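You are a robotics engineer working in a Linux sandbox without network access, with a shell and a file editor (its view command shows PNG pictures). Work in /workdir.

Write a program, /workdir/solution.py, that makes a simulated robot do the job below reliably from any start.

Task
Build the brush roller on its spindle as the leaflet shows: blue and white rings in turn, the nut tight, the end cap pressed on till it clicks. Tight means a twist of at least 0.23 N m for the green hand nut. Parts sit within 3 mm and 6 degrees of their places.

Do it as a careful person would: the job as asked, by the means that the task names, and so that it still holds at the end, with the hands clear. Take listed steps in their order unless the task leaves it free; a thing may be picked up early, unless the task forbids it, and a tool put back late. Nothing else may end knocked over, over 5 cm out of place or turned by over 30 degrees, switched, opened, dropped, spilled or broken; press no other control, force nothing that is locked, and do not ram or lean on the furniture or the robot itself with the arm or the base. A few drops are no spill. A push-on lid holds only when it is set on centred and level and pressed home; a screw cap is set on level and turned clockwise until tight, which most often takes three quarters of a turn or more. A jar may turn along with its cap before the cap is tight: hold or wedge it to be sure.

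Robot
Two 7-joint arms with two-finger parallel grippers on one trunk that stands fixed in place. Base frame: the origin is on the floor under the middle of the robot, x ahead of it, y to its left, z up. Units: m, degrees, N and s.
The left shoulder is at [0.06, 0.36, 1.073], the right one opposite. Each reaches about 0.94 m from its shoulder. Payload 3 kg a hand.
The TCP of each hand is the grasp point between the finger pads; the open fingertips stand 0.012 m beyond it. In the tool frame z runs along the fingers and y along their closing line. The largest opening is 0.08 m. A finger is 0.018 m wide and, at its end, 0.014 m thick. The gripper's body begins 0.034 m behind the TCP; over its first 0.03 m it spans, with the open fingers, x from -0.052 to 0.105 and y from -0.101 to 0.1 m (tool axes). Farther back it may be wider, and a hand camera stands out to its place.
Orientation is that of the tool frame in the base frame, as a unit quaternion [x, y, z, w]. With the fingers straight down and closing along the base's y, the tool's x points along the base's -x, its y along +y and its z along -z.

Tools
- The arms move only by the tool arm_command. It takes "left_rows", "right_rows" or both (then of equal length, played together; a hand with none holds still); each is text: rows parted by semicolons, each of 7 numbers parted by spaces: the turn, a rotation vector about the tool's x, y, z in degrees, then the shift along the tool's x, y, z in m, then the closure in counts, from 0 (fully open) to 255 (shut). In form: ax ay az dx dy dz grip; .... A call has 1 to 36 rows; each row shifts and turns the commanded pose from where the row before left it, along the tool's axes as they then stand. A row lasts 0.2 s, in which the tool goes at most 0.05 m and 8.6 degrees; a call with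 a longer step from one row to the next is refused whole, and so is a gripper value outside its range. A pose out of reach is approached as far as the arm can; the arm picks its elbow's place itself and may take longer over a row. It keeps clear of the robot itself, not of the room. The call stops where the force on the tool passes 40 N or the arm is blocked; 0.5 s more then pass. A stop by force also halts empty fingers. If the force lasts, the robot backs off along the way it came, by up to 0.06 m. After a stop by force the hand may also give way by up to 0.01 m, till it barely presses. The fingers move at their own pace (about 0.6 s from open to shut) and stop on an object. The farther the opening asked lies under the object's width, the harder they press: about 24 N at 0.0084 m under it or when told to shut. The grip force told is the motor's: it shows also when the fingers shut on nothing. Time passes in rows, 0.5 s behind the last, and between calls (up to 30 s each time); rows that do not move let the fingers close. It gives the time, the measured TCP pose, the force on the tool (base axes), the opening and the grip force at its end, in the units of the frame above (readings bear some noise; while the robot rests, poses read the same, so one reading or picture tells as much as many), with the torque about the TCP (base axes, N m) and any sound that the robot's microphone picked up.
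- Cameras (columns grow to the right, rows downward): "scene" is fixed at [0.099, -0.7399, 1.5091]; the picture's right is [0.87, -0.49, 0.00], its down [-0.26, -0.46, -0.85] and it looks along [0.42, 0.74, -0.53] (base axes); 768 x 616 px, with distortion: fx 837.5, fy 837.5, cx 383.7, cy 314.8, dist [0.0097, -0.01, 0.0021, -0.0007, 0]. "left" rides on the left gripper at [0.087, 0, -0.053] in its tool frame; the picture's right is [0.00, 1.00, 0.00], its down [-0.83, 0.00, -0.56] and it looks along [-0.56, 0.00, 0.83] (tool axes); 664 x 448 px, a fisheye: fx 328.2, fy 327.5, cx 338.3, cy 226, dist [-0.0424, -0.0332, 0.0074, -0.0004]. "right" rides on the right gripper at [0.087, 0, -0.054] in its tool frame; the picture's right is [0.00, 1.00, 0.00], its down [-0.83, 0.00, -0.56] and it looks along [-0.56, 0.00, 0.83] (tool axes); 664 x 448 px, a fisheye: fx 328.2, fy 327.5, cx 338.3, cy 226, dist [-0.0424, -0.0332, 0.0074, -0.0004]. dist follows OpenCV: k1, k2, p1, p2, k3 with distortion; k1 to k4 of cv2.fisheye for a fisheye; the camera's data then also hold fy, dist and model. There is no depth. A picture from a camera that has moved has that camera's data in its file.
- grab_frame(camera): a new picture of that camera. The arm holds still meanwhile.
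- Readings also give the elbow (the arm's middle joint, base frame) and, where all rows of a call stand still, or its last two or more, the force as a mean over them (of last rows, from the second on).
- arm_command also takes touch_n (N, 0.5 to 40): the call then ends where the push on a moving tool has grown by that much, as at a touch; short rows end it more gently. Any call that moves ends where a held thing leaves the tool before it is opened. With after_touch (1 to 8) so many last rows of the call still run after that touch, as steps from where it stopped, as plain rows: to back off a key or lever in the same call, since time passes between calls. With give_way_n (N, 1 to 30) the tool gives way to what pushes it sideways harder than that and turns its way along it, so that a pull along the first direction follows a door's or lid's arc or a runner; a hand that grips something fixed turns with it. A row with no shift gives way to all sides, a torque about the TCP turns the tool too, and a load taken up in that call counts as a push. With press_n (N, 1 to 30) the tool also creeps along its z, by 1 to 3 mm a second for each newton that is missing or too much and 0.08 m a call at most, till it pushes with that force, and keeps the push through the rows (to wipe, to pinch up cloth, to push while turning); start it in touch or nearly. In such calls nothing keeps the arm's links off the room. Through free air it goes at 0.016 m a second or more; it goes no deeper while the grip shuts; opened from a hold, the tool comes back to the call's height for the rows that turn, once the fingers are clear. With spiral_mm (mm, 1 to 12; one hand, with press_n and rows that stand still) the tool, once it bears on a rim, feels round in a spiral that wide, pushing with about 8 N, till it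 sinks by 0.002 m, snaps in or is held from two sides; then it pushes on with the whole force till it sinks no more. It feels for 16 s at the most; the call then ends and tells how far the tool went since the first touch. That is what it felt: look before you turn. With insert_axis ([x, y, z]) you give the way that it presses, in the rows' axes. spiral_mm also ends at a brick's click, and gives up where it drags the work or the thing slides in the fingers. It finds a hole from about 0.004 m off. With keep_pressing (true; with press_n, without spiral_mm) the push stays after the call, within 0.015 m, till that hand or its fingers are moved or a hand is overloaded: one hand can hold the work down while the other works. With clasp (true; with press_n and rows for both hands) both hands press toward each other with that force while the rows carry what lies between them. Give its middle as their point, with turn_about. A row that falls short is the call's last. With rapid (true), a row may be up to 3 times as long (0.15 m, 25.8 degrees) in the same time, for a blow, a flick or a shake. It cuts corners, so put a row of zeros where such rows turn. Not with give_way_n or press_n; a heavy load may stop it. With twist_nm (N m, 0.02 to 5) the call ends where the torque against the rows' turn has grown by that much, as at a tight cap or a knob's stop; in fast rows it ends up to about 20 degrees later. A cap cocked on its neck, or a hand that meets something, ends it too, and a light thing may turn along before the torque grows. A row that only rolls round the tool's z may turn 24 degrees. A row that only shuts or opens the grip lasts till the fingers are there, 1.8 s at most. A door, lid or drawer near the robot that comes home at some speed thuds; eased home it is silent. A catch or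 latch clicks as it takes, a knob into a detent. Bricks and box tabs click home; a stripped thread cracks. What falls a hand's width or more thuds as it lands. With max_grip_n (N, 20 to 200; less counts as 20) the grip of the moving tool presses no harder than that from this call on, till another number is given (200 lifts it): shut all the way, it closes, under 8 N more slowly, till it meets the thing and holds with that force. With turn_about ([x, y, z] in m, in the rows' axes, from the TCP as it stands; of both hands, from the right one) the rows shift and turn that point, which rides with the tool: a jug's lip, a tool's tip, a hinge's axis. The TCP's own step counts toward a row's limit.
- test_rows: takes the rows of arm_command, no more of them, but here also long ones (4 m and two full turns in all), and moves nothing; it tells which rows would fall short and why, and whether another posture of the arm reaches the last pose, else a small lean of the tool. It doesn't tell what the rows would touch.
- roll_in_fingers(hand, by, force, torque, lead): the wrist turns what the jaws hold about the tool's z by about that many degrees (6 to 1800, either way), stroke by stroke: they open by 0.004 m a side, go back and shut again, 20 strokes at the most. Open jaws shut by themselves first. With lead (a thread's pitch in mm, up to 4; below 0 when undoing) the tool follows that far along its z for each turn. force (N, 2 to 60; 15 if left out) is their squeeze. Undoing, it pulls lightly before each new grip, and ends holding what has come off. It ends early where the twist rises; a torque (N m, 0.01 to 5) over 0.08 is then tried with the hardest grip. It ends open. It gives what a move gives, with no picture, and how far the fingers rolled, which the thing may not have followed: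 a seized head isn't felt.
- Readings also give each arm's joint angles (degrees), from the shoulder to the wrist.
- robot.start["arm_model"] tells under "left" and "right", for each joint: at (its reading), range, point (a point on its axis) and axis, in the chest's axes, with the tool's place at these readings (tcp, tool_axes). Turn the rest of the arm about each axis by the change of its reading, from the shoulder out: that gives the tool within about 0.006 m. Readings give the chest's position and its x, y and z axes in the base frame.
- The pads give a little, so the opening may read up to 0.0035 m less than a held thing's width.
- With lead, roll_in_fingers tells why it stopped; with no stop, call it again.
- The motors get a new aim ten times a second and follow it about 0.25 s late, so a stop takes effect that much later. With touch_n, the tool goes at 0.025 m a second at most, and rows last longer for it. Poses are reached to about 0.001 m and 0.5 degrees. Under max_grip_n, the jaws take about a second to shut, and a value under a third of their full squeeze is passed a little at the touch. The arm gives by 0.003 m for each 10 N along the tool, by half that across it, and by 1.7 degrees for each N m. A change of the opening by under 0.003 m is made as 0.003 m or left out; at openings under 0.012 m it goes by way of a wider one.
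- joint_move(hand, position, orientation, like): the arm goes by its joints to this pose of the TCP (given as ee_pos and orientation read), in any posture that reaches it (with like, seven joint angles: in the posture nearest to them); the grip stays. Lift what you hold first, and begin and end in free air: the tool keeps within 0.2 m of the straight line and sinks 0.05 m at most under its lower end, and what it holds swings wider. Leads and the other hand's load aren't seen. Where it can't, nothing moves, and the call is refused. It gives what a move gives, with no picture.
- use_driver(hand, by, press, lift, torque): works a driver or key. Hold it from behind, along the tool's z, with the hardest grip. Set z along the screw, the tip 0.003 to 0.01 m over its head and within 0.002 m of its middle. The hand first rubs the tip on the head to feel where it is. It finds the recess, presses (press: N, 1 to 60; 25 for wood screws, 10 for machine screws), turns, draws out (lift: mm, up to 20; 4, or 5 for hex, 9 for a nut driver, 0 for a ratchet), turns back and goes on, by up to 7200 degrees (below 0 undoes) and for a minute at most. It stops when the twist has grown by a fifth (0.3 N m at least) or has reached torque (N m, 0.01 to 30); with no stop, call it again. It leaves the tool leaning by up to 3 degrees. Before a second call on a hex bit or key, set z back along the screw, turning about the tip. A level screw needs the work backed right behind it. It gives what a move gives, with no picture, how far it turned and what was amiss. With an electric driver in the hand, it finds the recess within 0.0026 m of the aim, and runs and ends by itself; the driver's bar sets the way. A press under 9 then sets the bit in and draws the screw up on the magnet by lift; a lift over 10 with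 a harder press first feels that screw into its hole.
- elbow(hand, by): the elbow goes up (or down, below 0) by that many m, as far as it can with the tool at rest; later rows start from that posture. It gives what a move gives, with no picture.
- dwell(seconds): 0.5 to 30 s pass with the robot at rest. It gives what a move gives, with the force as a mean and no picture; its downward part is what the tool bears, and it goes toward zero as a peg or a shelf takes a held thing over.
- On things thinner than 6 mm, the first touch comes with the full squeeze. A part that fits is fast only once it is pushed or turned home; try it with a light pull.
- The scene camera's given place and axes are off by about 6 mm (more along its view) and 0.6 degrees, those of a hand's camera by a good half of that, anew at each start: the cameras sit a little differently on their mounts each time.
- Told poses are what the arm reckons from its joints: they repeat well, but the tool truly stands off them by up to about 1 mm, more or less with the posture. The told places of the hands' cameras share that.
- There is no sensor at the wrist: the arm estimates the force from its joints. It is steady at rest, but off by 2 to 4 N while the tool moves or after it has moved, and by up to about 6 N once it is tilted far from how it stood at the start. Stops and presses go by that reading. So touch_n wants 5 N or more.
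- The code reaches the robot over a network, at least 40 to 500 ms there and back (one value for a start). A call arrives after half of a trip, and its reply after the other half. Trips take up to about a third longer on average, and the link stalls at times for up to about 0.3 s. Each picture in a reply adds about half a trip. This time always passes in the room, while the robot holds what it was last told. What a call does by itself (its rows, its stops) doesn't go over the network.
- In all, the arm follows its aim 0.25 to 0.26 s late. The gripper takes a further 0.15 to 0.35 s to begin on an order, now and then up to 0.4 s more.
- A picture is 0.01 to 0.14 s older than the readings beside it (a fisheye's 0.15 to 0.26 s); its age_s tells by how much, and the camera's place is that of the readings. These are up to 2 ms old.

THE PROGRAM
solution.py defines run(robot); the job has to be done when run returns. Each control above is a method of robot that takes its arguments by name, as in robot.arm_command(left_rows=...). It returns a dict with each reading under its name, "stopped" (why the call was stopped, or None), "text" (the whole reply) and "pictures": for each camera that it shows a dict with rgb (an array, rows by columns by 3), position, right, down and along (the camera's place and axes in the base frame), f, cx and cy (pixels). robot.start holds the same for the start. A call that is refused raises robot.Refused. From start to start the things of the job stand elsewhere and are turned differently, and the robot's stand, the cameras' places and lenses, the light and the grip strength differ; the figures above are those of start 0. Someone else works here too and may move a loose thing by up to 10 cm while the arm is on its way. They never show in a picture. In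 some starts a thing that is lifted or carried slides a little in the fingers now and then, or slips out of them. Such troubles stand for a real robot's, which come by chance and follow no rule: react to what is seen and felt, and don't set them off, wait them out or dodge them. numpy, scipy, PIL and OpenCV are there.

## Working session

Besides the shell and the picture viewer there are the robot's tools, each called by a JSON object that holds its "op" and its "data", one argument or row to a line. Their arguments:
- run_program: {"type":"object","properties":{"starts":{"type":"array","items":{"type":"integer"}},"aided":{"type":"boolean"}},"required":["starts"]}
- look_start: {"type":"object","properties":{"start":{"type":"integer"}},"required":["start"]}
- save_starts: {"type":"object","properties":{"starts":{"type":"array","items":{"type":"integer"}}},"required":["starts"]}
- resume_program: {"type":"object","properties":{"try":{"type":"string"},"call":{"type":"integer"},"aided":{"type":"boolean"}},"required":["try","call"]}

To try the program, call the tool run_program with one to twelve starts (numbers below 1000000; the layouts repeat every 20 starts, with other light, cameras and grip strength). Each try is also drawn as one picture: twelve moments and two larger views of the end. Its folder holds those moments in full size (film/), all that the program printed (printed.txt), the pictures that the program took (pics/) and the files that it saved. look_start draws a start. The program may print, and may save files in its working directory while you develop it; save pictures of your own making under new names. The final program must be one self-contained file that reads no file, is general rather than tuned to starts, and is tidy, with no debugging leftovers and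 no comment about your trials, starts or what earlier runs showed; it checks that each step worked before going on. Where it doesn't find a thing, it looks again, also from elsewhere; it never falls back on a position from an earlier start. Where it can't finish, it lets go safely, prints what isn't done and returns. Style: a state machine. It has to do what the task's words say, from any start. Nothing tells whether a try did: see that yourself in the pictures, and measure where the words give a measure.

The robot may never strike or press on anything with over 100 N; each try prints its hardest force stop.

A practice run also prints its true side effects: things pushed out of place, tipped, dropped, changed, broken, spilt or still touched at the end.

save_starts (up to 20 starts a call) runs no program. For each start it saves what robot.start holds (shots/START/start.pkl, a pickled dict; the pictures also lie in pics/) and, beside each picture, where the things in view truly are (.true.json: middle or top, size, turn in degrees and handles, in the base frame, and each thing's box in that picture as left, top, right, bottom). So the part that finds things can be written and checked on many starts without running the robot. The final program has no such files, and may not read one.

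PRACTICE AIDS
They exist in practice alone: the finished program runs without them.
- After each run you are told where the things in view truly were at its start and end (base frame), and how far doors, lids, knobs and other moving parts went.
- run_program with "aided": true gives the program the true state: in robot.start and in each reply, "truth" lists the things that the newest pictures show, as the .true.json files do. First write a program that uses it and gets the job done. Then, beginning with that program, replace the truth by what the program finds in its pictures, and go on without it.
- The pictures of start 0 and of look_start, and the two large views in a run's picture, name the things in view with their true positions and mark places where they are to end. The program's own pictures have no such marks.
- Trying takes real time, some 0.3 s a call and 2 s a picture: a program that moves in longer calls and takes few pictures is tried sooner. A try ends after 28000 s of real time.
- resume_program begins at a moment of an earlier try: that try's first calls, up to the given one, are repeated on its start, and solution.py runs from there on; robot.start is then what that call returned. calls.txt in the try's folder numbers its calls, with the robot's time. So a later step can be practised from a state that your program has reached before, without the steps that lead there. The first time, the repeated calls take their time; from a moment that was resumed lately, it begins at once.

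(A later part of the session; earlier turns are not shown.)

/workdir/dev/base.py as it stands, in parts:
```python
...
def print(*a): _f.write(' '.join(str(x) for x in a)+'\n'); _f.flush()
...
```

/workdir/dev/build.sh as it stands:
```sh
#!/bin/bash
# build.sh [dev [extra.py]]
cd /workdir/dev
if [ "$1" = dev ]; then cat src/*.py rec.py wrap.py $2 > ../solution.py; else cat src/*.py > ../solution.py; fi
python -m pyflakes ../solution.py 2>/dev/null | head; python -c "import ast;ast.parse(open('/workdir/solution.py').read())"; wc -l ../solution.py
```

View /workdir/runs/026_start212/film.png

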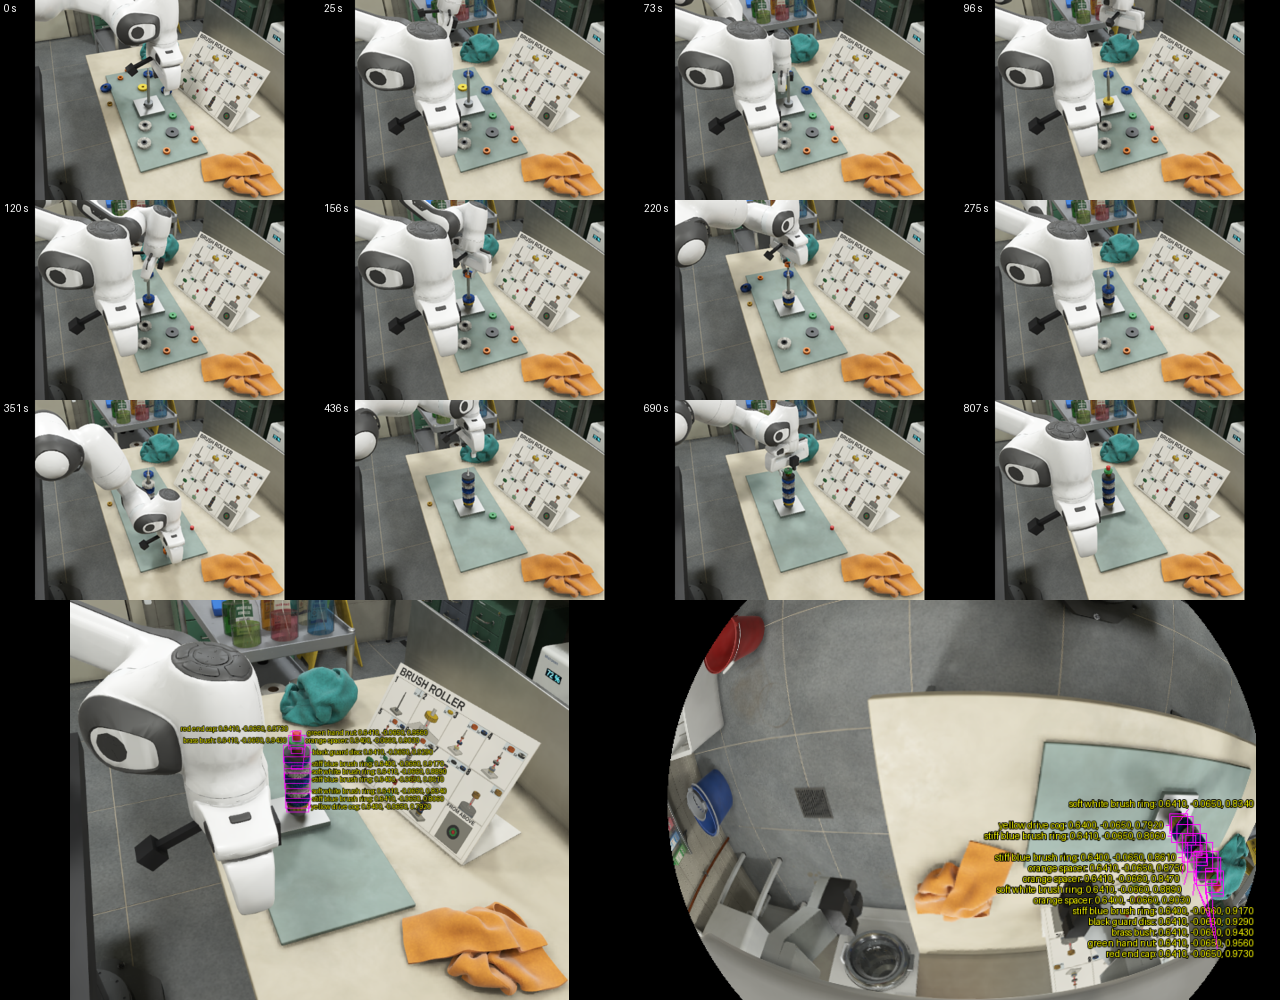

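View /workdir/runs/026_start219/film.png

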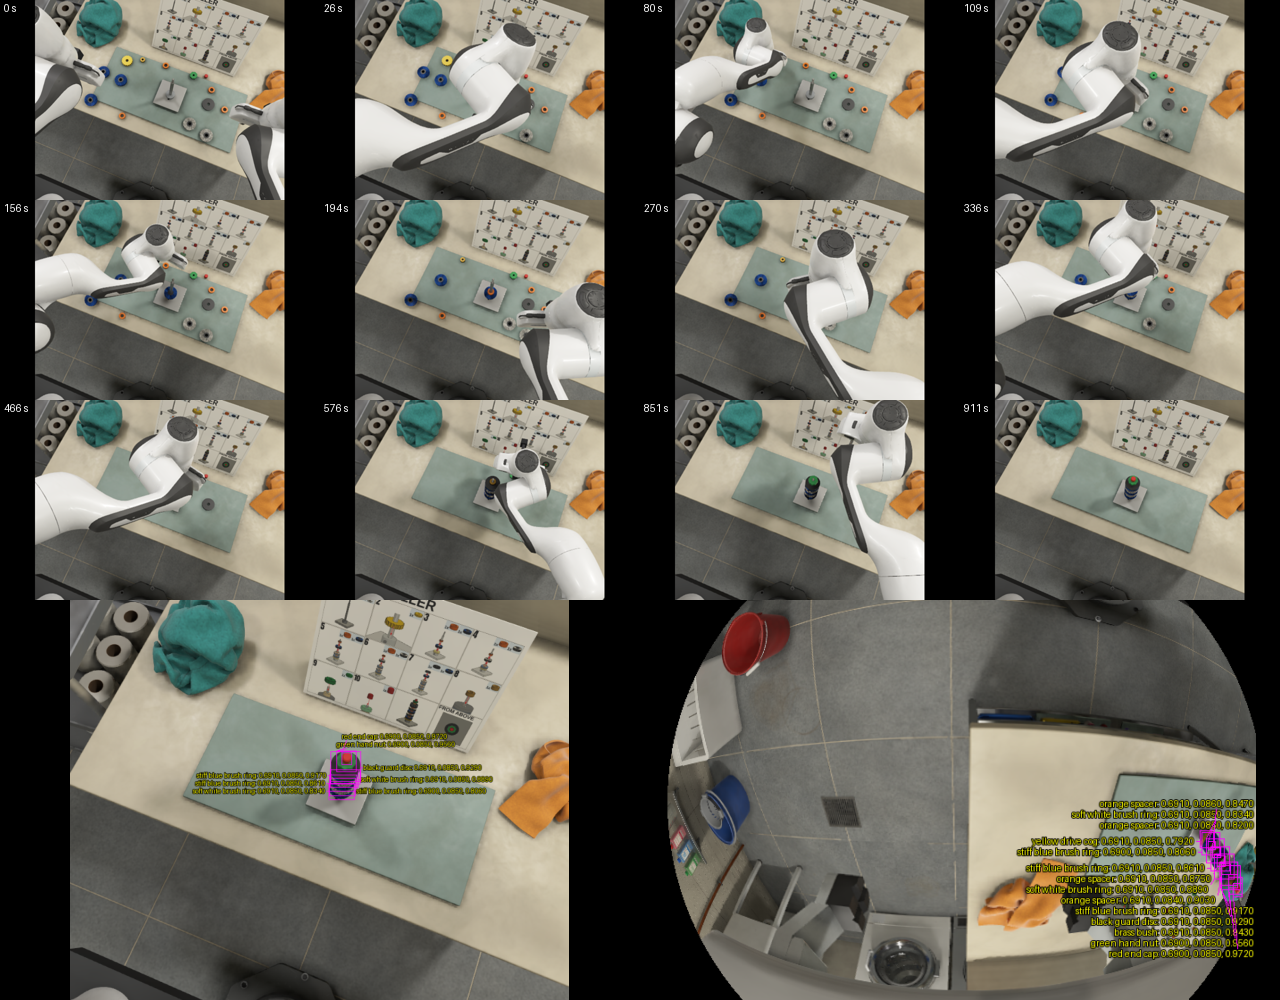

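```bash
cd /workdir && dev/build.sh dev
```

```text
1903 ../solution.py
```

{"op": "run_program", "data": {
  "starts": [219],
  "aided": true
}}

```text
start 219: the program ran to its end; ended at 904 s after 436 calls; force stops 0; side effects: none; picture: runs/027_start219/film.png
truly, at the start (base frame, m): yellow drive cog middle [0.776, 0.335, 0.756], turned -53.0 degrees; stiff blue brush ring middle [0.54, 0.409, 0.756], turned -143.0 degrees; orange spacer middle [0.527, 0.251, 0.746], turned -29.0 degrees; soft white brush ring middle [0.602, -0.04, 0.758], turned -90.0 degrees; orange spacer middle [0.821, 0.157, 0.756], turned -18.0 degrees; stiff blue brush ring middle [0.682, 0.413, 0.758], turned -30.0 degrees; orange spacer middle [0.787, -0.081, 0.756], turned 153.0 degrees; soft white brush ring middle [0.582, -0.124, 0.758], turned -172.0 degrees; orange spacer middle [0.721, -0.164, 0.756], turned 85.0 degrees; stiff blue brush ring middle [0.676, 0.322, 0.758], turned -136.0 degrees; black guard disc middle [0.718, -0.089, 0.754], turned 160.0 degrees; brass bush middle [0.808, 0.269, 0.756], turned -93.0 degrees; green hand nut middle [0.822, 0.019, 0.757], turned -72.0 degrees; red end cap middle [0.846, -0.037, 0.747], turned 132.0 degrees; spindle stand middle [0.69, 0.085, 0.861], turned -90.0 degrees; orange towel middle [0.892, -0.369, 0.763], its own corners [[0.868, -0.413, 0.743], [1.001, -0.484, 0.751], [1.005, -0.419, 0.765], [0.755, -0.358, 0.743]], 26% lying open
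truly, at the end (base frame, m): yellow drive cog middle [0.691, 0.085, 0.792], turned -92.0 degrees; stiff blue brush ring middle [0.69, 0.084, 0.861], turned -150.0 degrees; orange spacer middle [0.69, 0.084, 0.875], turned -50.0 degrees; soft white brush ring middle [0.69, 0.084, 0.889], turned 89.0 degrees; orange spacer middle [0.69, 0.085, 0.82], turned -40.0 degrees; stiff blue brush ring middle [0.691, 0.085, 0.806], turned -91.0 degrees; orange spacer middle [0.691, 0.085, 0.903], turned -69.0 degrees; soft white brush ring middle [0.69, 0.085, 0.834], turned -31.0 degrees; orange spacer middle [0.691, 0.084, 0.847], turned -154.0 degrees; stiff blue brush ring middle [0.691, 0.085, 0.917], turned -151.0 degrees; black guard disc middle [0.691, 0.085, 0.929], turned -32.0 degrees; brass bush middle [0.69, 0.084, 0.943], turned -109.0 degrees; green hand nut middle [0.69, 0.085, 0.956], turned -9.0 degrees; red end cap middle [0.69, 0.085, 0.972], turned 109.0 degrees
Step 1: the yellow drive cog is on.
Step 2: the blue brush ring is on.
Step 3: the orange spacer is on.
Step 4: the white brush ring is on.
Step 5: the orange spacer is on.
Step 6: the blue brush ring is on.
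Step 7: the orange spacer is on.
Step 8: the white brush ring is on.
Step 9: the orange spacer is on.
Step 10: the blue brush ring is on.
Step 11: the black guard disc is on.
Step 12: the brass bush is on.
The nut took a twist of 0.43 N m.
Step 13: the green hand nut is on.
The cap clicked.
Step 14: the red end cap is on.
The brush roller is built.
```

```bash
cd /workdir && cat > solution.py <<'EOF'
def run(robot):
    s=robot.start
    print('\n'.join(l for l in s['text'].splitlines() if not l.startswith('chest') and 'elbow' not in l))
EOF
grep -n "STOP\|REFUSED" runs/027_start219/log.txt | cut -c1-260
```

```text
335:#202 338s l {'touch_n': 6} p=[0.6917, 0.0837, 0.9483] e=[-30.9, 0.2, 0.2] F=[-0.9, 0.6, -2.3] Mz=0.22 w=0.0275 g=35.4 STOP  the force on the tool changed by as much as was asked 
336:#203 343s l {'press_n': 8, 'insert_axis': [-0.003, -0.003, 1.0], 'spiral_mm': 3} p=[0.6898, 0.0835, 0.9379] e=[-30.7, -0.5, 0.4] F=[1.1, -0.2, -0.9] Mz=0.1 w=0.0275 g=35.3 STOP  it sank and bears again, or is held from two sides ['the left tool went since 
378:#229 385s r {'touch_n': 6} p=[0.6893, 0.0855, 0.9509] e=[-149.9, 1.9, 0.0] F=[-0.5, -1.6, -0.5] Mz=0.16 w=0.0552 g=36.0 STOP  the force on the tool changed by as much as was asked 
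379:#230 389s r {'press_n': 8, 'insert_axis': [-0.033, -0.001, 0.999], 'spiral_mm': 3} p=[0.6881, 0.0848, 0.9381] e=[-149.8, 2.5, -0.3] F=[0.1, -2.6, 0.4] Mz=0.16 w=0.0552 g=35.9 STOP  it sank and bears again, or is held from two sides ['the right tool went si
546:#333 561s l {'touch_n': 6} p=[0.69, 0.0842, 0.9844] e=[-29.9, 0.3, -0.3] F=[-1.0, -0.8, -2.2] Mz=0.3 w=0.0226 g=36.2 STOP  the force on the tool changed by as much as was asked 
547:#334 573s l {'press_n': 8, 'insert_axis': [-0.005, 0.005, 1.0], 'spiral_mm': 3} p=[0.6881, 0.0846, 0.9496] e=[-30.1, -0.9, -0.1] F=[3.9, -3.0, -2.6] Mz=0.02 w=0.0226 g=36.3 STOP  it sank and bears again, or is held from two sides ['the left tool went since
577:#352 joint_move REFUSED it found no way there; nothing moved
615:#380 806s r roll{'by': 1800, 'force': 20, 'torque': 0.3, 'lead': 1.25} p=[0.6894, 0.0853, 0.9608] e=[15.7, -0.2, -0.0] F=[-0.1, -2.2, -0.2] Mz=0.03 w=0.0539 g=0.1 STOP the twist at the wrist rose to the torque asked for ['fingers rolled: 135.0', 'strokes: 
685:#429 889s r {'touch_n': 6} p=[0.6906, 0.0836, 0.9931] e=[179.1, 0.3, -0.0] F=[0.0, -1.8, 0.3] Mz=0.04 w=0.0 g=26.2 STOP  the force on the tool changed by as much as was asked 
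```

{"op": "resume_program", "data": {
  "try": "026_start219",
  "call": 51,
  "aided": true
}}

```text
start 219: the program ran to its end; ended at 103 s after 0 calls; force stops 1, the hardest at 40 N; side effects: br cog is still touched; picture: runs/028_start219/film.png
truly, at the start (base frame, m): yellow drive cog middle [0.776, 0.335, 0.756], turned -53.0 degrees; stiff blue brush ring middle [0.54, 0.409, 0.756], turned -143.0 degrees; orange spacer middle [0.527, 0.251, 0.746], turned -29.0 degrees; soft white brush ring middle [0.602, -0.04, 0.758], turned -90.0 degrees; orange spacer middle [0.821, 0.157, 0.756], turned -18.0 degrees; stiff blue brush ring middle [0.682, 0.413, 0.758], turned -30.0 degrees; orange spacer middle [0.787, -0.081, 0.756], turned 153.0 degrees; soft white brush ring middle [0.582, -0.124, 0.758], turned -172.0 degrees; orange spacer middle [0.721, -0.164, 0.756], turned 85.0 degrees; stiff blue brush ring middle [0.676, 0.322, 0.758], turned -136.0 degrees; black guard disc middle [0.718, -0.089, 0.754], turned 160.0 degrees; brass bush middle [0.808, 0.269, 0.756], turned -93.0 degrees; green hand nut middle [0.822, 0.019, 0.757], turned -72.0 degrees; red end cap middle [0.846, -0.037, 0.747], turned 132.0 degrees; spindle stand middle [0.69, 0.085, 0.861], turned -90.0 degrees; orange towel middle [0.892, -0.369, 0.763], its own corners [[0.868, -0.413, 0.743], [1.001, -0.484, 0.751], [1.005, -0.419, 0.765], [0.755, -0.358, 0.743]], 26% lying open
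truly, at the end (base frame, m): yellow drive cog middle [0.69, 0.086, 0.932], turned -90.0 degrees; stiff blue brush ring middle [0.54, 0.409, 0.756], turned -143.0 degrees; orange spacer middle [0.527, 0.251, 0.746], turned -29.0 degrees; soft white brush ring middle [0.602, -0.04, 0.758], turned -90.0 degrees; orange spacer middle [0.821, 0.157, 0.756], turned -18.0 degrees; stiff blue brush ring middle [0.682, 0.413, 0.758], turned -30.0 degrees; orange spacer middle [0.787, -0.081, 0.756], turned 153.0 degrees; soft white brush ring middle [0.582, -0.124, 0.758], turned -172.0 degrees; orange spacer middle [0.721, -0.164, 0.756], turned 85.0 degrees; stiff blue brush ring middle [0.676, 0.322, 0.758], turned -136.0 degrees; black guard disc middle [0.718, -0.089, 0.754], turned 160.0 degrees; brass bush middle [0.808, 0.269, 0.756], turned -93.0 degrees; green hand nut middle [0.822, 0.019, 0.757], turned -72.0 degrees; red end cap middle [0.846, -0.037, 0.747], turned 132.0 degrees; spindle stand middle [0.69, 0.085, 0.861], turned -90.0 degrees; scrubber roller kit board middle [0.69, 0.085, 0.745], turned -90.0 degrees
t: 103.3
left_ee_pos: [0.69, 0.0844, 0.9377]
left_orientation: [0.321, 0.947, -0.003, 0.007]
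left_force: [-0.2, -1.0, -1.7]
left_mean force: [-0.27, -2.15, 4.82]
left_moment: [-0.2, -0.07, 0.14]
left_width: 0.0507
left_grasp_force: 35.8
left_joint angles: [2.9, 34.2, 24.8, 93.4, -16.4, 55.2, -4.4]
right_ee_pos: [0.42, -0.5199, 1.1002]
right_orientation: [0.0, 1.0, 0.0, -0.001]
right_force: [1.6, -2.2, 0.4]
right_mean force: [0.74, -1.46, 0.46]
right_moment: [0.16, -0.05, 0.04]
right_width: 0.08
right_grasp_force: 0.0
right_joint angles: [-29.7, -28.5, 5.2, 142.7, 2.7, 65.9, -26.2]
left joints allow a turn about the tool's z of: [220.0, -140.0]
the left tool went since the first touch: [-0.0005, 0.0019, -0.0108]
stops so far: 1, the hardest at 40 N
stopped in row 3 (left hand): the force on the tool passed its limit at 40 N (the readings are from after the stop); the commanded pose is now the measured one
```

```bash
cd /workdir && dev/build.sh >/dev/null && cmp solution.py dev/final_026.py && echo restored; for r in runs/01[5679]_* runs/027_*; do echo -n "$(basename $r):$(grep -c spiral_mm $r/log.txt) "; done; echo; grep -h spiral_mm runs/01[5679]_*/log.txt runs/027_*/log.txt | sed 's/{[^}]*}//' | cut -c1-330; grep -n "fit_part\|fit_spindle" runs/027_start219/log.txt | cut -c1-170
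```

```text
restored
015_start107:1 015_start109:2 015_start111:1 015_start117:4 015_start66:4 015_start69:1 016_start100:1 016_start101:2 016_start102:0 016_start103:3 016_start104:3 016_start117:0 017_start105:2 017_start108:2 017_start110:2 017_start112:3 019_start116:0 019_start118:0 027_start219:3 
#358 559s r  p=[0.6392, 0.0352, 0.9697] e=[39.6, -0.6, -0.4] F=[3.5, -2.0, -1.1] Mz=-0.01 w=0.0346 g=24.0 STOP  it sank and bears again, or is held from two sides ['the right tool went since the first touch: [-0.0005, 0.0001, 0.0]']
#51 93s l  p=[0.6415, 0.0352, 0.9388] e=[-22.7, -0.6, -0.6] F=[-0.7, -3.4, 2.4] Mz=0.06 w=0.0507 g=31.9 STOP  it sank and bears again, or is held from two sides ['the left tool went since the first touch: [-0.0014, 0.0005, -0.0106]']
#461 791s r  p=[0.6401, 0.0347, 0.9778] e=[38.6, -1.0, 0.1] F=[-4.2, -2.7, -0.5] Mz=-0.05 w=0.0163 g=32.1 STOP  it sank and bears again, or is held from two sides ['the right tool went since the first touch: [-0.0004, -0.0001, -0.0008]', 'heard: snap']
#320 507s r  p=[0.6403, 0.0344, 0.9389] e=[54.5, -0.6, 0.1] F=[0.2, 0.1, 1.8] Mz=0.22 w=0.0542 g=35.7 STOP  it sank and bears again, or is held from two sides ['the right tool went since the first touch: [0.0004, -0.0018, -0.0113]']
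#76 142s l  p=[0.6929, 0.09, 0.9358] e=[63.2, 21.2, 0.1] F=[4.7, -4.4, 8.4] Mz=-0.19 w=0.0545 g=37.0  ['the left tool went since the first touch: [0.0002, 0.0018, -0.0005]']
#238 371s r  p=[0.6904, 0.0847, 0.9386] e=[166.7, 0.4, -0.6] F=[5.9, 7.2, -0.1] Mz=-0.04 w=0.0548 g=37.5 STOP  it sank and bears again, or is held from two sides ['the right tool went since the first touch: [-0.0004, -0.0016, 0.0004]']
#316 485s r  p=[0.6912, 0.0862, 0.9391] e=[179.5, 0.6, 0.2] F=[0.8, -2.7, 1.8] Mz=0.13 w=0.0542 g=36.9 STOP  it sank and bears again, or is held from two sides ['the right tool went since the first touch: [0.0004, 0.0003, 0.0002]']
#364 558s l  p=[0.6906, 0.0859, 0.9507] e=[-31.2, -1.2, -0.1] F=[5.5, -1.7, -1.4] Mz=-0.01 w=0.0226 g=36.9 STOP  it sank and bears again, or is held from two sides ['the left tool went since the first touch: [-0.0018, 0.0001, 0.0004]']
#58 106s l  p=[0.6401, -0.0143, 0.9384] e=[-20.6, -1.6, -0.4] F=[0.1, -0.7, 1.7] Mz=-0.1 w=0.0507 g=24.7 STOP  it sank and bears again, or is held from two sides ['the left tool went since the first touch: [-0.0015, 0.001, -0.0122]']
#135 251s r  p=[0.6375, -0.0107, 0.8987] e=[113.3, 27.1, -0.8] F=[2.7, 0.5, 1.1] Mz=0.03 w=0.055 g=25.5 STOP  it sank and bears again, or is held from two sides ['the right tool went since the first touch: [-0.0013, 0.0007, -0.0346]']
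#161 294s r  p=[0.638, -0.0143, 0.9375] e=[29.5, -0.2, -0.1] F=[3.7, 5.1, 0.1] Mz=0.09 w=0.0281 g=24.9 STOP  it sank and bears again, or is held from two sides ['the right tool went since the first touch: [-0.0012, -0.0013, 0.0001]']
#444 853s r  p=[0.6394, -0.0131, 0.9756] e=[29.3, -0.3, 0.2] F=[-1.1, -2.6, -0.3] Mz=-0.1 w=0.0164 g=25.1 STOP  it sank and bears again, or is held from two sides ['the right tool went since the first touch: [-0.0004, -0.0003, -0.001]', 'heard: snap']
#380 632s r  p=[0.6402, 0.0378, 0.9697] e=[39.0, -0.2, -0.7] F=[-4.0, -2.1, -1.2] Mz=-0.03 w=0.035 g=38.2 STOP  it sank and bears again, or is held from two sides ['the right tool went since the first touch: [0.0003, 0.0036, 0.0008]']
#379 561s r  p=[0.6873, 0.1352, 0.9728] e=[179.2, 12.3, -0.1] F=[4.4, 1.5, -2.8] Mz=0.18 w=0.0344 g=22.6 STOP  it sank and bears again, or is held from two sides ['the right tool went since the first touch: [-0.0003, -0.0012, 0.0003]']
#127 223s r  p=[0.6384, 0.0354, 0.9375] e=[31.8, -0.8, -0.1] F=[3.0, -1.5, 4.2] Mz=0.11 w=0.0551 g=37.9 STOP  it sank and bears again, or is held from two sides ['the right tool went since the first touch: [-0.0013, -0.0005, -0.0124]']
#307 493s r  p=[0.6381, 0.0357, 0.9377] e=[25.8, -0.4, 0.0] F=[1.9, -2.5, 2.6] Mz=0.09 w=0.0549 g=38.5 STOP  it sank and bears again, or is held from two sides ['the right tool went since the first touch: [-0.0017, 0.0009, -0.0112]']
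#52 117s l  p=[0.6408, 0.086, 0.9383] e=[-22.1, -1.2, -0.2] F=[0.9, -1.8, 0.5] Mz=-0.06 w=0.0508 g=25.9 STOP  it sank and bears again, or is held from two sides ['the left tool went since the first touch: [-0.0005, 0.0018, -0.0132]']
#180 341s l  p=[0.6406, 0.0856, 0.9386] e=[-34.6, 0.2, -0.4] F=[0.9, -0.9, 0.2] Mz=0.04 w=0.0547 g=24.8 STOP  it sank and bears again, or is held from two sides ['the left tool went since the first touch: [0.0015, -0.0001, -0.0121]']
#283 522s l  p=[0.6402, 0.0856, 0.9385] e=[-16.7, -0.0, -0.1] F=[0.1, -0.8, -0.1] Mz=0.12 w=0.0547 g=25.4 STOP  it sank and bears again, or is held from two sides ['the left tool went since the first touch: [0.0012, -0.0002, -0.013]']
#50 111s l  p=[0.6924, 0.1345, 0.9375] e=[-10.2, 9.9, -0.2] F=[4.0, 0.8, 5.7] Mz=-0.29 w=0.0509 g=44.0  ['the left tool went since the first touch: [0.0001, -0.0004, -0.0001]']
#255 420s l  p=[0.6913, 0.1354, 0.9381] e=[-9.6, 1.4, -0.3] F=[0.1, -0.4, 1.2] Mz=0.22 w=0.0278 g=43.6 STOP  it sank and bears again, or is held from two sides ['the left tool went since the first touch: [-0.0012, 0.0005, -0.0107]']
#383 617s l  p=[0.6908, 0.1346, 0.9506] e=[-9.3, 0.8, 0.3] F=[1.7, -2.3, -1.2] Mz=-0.01 w=0.0226 g=44.0 STOP  it sank and bears again, or is held from two sides ['the left tool went since the first touch: [-0.0012, -0.0005, 0.0003]']
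#171 263s l  p=[0.6399, 0.0852, 0.9387] e=[-19.9, 0.3, -0.2] F=[1.0, 1.3, 0.7] Mz=0.12 w=0.0275 g=41.8 STOP  it sank and bears again, or is held from two sides ['the left tool went since the first touch: [-0.0014, 0.0003, -0.0112]']
#964 1658s l  p=[0.6431, 0.0842, 0.9786] e=[-30.4, -0.2, -0.2] F=[-2.4, 0.0, -3.5] Mz=0.12 w=0.016 g=42.2 STOP  it sank and bears again, or is held from two sides ['the left tool went since the first touch: [0.0015, 0.0004, -0.0002]', 'heard: snap']
#75 131s l  p=[0.6404, 0.0358, 0.9384] e=[-39.8, -1.2, -0.0] F=[-1.4, -0.2, 0.7] Mz=0.0 w=0.0507 g=29.2 STOP  it sank and bears again, or is held from two sides ['the left tool went since the first touch: [-0.001, 0.0008, -0.0107]']
#569 810s r  p=[0.6404, 0.0348, 0.9381] e=[41.6, -0.7, 0.1] F=[0.5, 0.0, 0.8] Mz=-0.01 w=0.0546 g=29.0 STOP  it sank and bears again, or is held from two sides ['the right tool went since the first touch: [-0.0011, -0.0007, -0.011]']
#130 212s l  p=[0.738, -0.0146, 0.9385] e=[167.8, 1.4, 0.2] F=[-0.1, -0.9, 0.8] Mz=0.12 w=0.055 g=28.0 STOP  it sank and bears again, or is held from two sides ['the left tool went since the first touch: [-0.0015, -0.0009, -0.0119]']
#228 357s r  p=[0.7382, -0.0169, 0.9388] e=[178.0, 2.3, -0.5] F=[2.8, 6.5, -0.7] Mz=0.01 w=0.0546 g=27.3 STOP  it sank and bears again, or is held from two sides ['the right tool went since the first touch: [-0.0004, -0.0027, 0.0007]']
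#75 138s l  p=[0.6399, -0.0659, 0.9383] e=[-34.8, -0.6, 0.4] F=[-0.8, 1.9, 1.3] Mz=0.05 w=0.0507 g=44.4 STOP  it sank and bears again, or is held from two sides ['the left tool went since the first touch: [-0.0014, 0.0008, -0.0128]']
#704 1145s r  p=[0.6404, -0.0667, 0.9385] e=[5.7, -0.2, 0.1] F=[0.3, -0.3, 1.0] Mz=0.27 w=0.0543 g=45.3 STOP  it sank and bears again, or is held from two sides ['the right tool went since the first touch: [-0.0013, -0.0009, -0.011]']
#887 1578s r  p=[0.6397, -0.0648, 0.9764] e=[28.2, 0.1, 0.0] F=[1.1, -0.2, 1.9] Mz=0.24 w=0.0162 g=45.5 STOP  it sank and bears again, or is held from two sides ['the right tool went since the first touch: [-0.0024, -0.0006, -0.0076]', 'heard: snap']
#203 343s l  p=[0.6898, 0.0835, 0.9379] e=[-30.7, -0.5, 0.4] F=[1.1, -0.2, -0.9] Mz=0.1 w=0.0275 g=35.3 STOP  it sank and bears again, or is held from two sides ['the left tool went since the first touch: [-0.002, -0.0001, -0.0107]']
#230 389s r  p=[0.6881, 0.0848, 0.9381] e=[-149.8, 2.5, -0.3] F=[0.1, -2.6, 0.4] Mz=0.16 w=0.0552 g=35.9 STOP  it sank and bears again, or is held from two sides ['the right tool went since the first touch: [-0.0011, -0.0005, -0.0126]']
#334 573s l  p=[0.6881, 0.0846, 0.9496] e=[-30.1, -0.9, -0.1] F=[3.9, -3.0, -2.6] Mz=0.02 w=0.0226 g=36.3 STOP  it sank and bears again, or is held from two sides ['the left tool went since the first touch: [-0.0016, 0.0005, 0.0006]']
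70:   fit_part 0.2s held [0.1, 1.5, 10.3] d=[0.9, 1.5, 2.3] pitch=1.0 q=0.34 err=[0.8, 0.2, -0.6] tilt=0
72:   fit_spindle 0.1s [0.6902, 0.0841, 0.7482] q=0.46 shift=[-0.3, -1.1, -1.1]
113:   fit_part 0.1s held [0.5, 0.1, 6.2] d=[0.9, 0.1, -0.0] pitch=0.5 q=0.51 err=[0.5, -1.5, -2.1] tilt=0
115:   fit_spindle 0.1s [0.6899, 0.0841, 0.7486] q=0.45 shift=[-0.3, 0.0, -0.7]
157:   fit_part 0.1s held [0.8, -0.4, 10.1] d=[0.5, -0.4, -0.2] pitch=0.1 q=0.59 err=[0.4, -1.6, -1.1] tilt=1
159:   fit_spindle 0.1s [0.6903, 0.084, 0.7486] q=0.46 shift=[0.4, -0.1, -0.7]
200:   fit_part 0.1s held [0.4, 0.7, 16.2] d=[0.4, 0.7, 9.5] pitch=0.2 q=0.51 err=[-0.5, -0.7, -0.0] tilt=1
202:   fit_spindle 0.1s [0.6895, 0.0853, 0.749] q=0.36 shift=[-0.9, 1.4, -0.3]
243:   fit_part 0.1s held [0.0, 0.3, 11.2] d=[0.3, 0.3, 3.4] pitch=1.1 q=0.53 err=[0.6, -1.1, 0.2] tilt=1
245:   fit_spindle 0.1s [0.6896, 0.0856, 0.7492] q=0.33 shift=[0.2, 0.2, -0.1]
286:   fit_part 0.1s held [0.4, 0.1, 7.4] d=[0.6, 0.1, 1.9] pitch=0.7 q=0.50 err=[1.4, -1.0, -1.8] tilt=0
288:   fit_spindle 0.1s [0.6911, 0.0846, 0.7482] q=0.39 shift=[1.4, -1.0, -1.1]
328:   fit_part 0.1s held [0.0, 0.1, 7.8] d=[0.2, 0.1, 0.8] pitch=0.0 q=0.54 err=[-0.1, -1.0, -2.1] tilt=0
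330:   fit_spindle 0.0s [0.6905, 0.0838, 0.7478] q=0.43 shift=[-0.5, -0.8, -1.5]
371:   fit_part 0.1s held [1.0, 0.2, 6.7] d=[0.2, 0.2, -0.4] pitch=1.6 q=0.45 err=[-0.3, -0.6, -0.1] tilt=0
373:   fit_spindle 0.0s [0.6897, 0.0851, 0.7497] q=0.37 shift=[-0.9, 1.3, 0.4]
413:   fit_part 0.1s held [1.2, 0.1, 10.6] d=[0.8, 0.1, 2.4] pitch=2.0 q=0.54 err=[-0.1, -0.1, -0.9] tilt=0
415:   fit_spindle 0.1s [0.6897, 0.0857, 0.7489] q=0.30 shift=[0.0, 0.6, -0.4]
455:   fit_part 0.2s held [0.2, -0.3, 5.1] d=[0.5, -0.3, -1.2] pitch=0.1 q=0.52 err=[0.5, -1.4, -1.8] tilt=1
457:   fit_spindle 0.1s [0.6906, 0.0844, 0.748] q=0.43 shift=[1.0, -1.3, -1.3]
497:   fit_part 0.1s held [0.8, 0.2, 9.2] d=[0.4, 0.2, -0.3] pitch=0.2 q=0.34 err=[-0.3, -0.5, 0.3] tilt=0
499:   fit_spindle 0.1s [0.6896, 0.0852, 0.7495] q=0.43 shift=[-1.1, 0.8, 0.2]
539:   fit_part 0.1s held [-0.4, 0.3, 6.8] d=[-0.1, 0.3, 0.2] pitch=0.4 q=0.43 err=[-0.6, -1.1, -1.4] tilt=0
541:   fit_spindle 0.0s [0.6908, 0.0841, 0.7481] q=0.36 shift=[1.2, -1.1, -1.2]
585:   fit_part 0.1s held [-1.5, -0.3, 9.3] d=[-0.8, -0.3, 0.3] pitch=0.8 q=0.51 err=[-0.4, -0.4, 0.1] tilt=0
587:   fit_spindle 0.0s [0.6904, 0.084, 0.7495] q=0.53 shift=[-0.4, -0.1, 0.2]
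663:   fit_part 0.1s held [-1.0, 0.0, 11.6] d=[-0.4, 0.0, 0.7] pitch=2.0 q=0.60 err=[0.1, -0.1, -0.5] tilt=0
665:   fit_spindle 0.0s [0.6903, 0.0849, 0.7493] q=0.54 shift=[-0.1, 0.9, -0.0]
```

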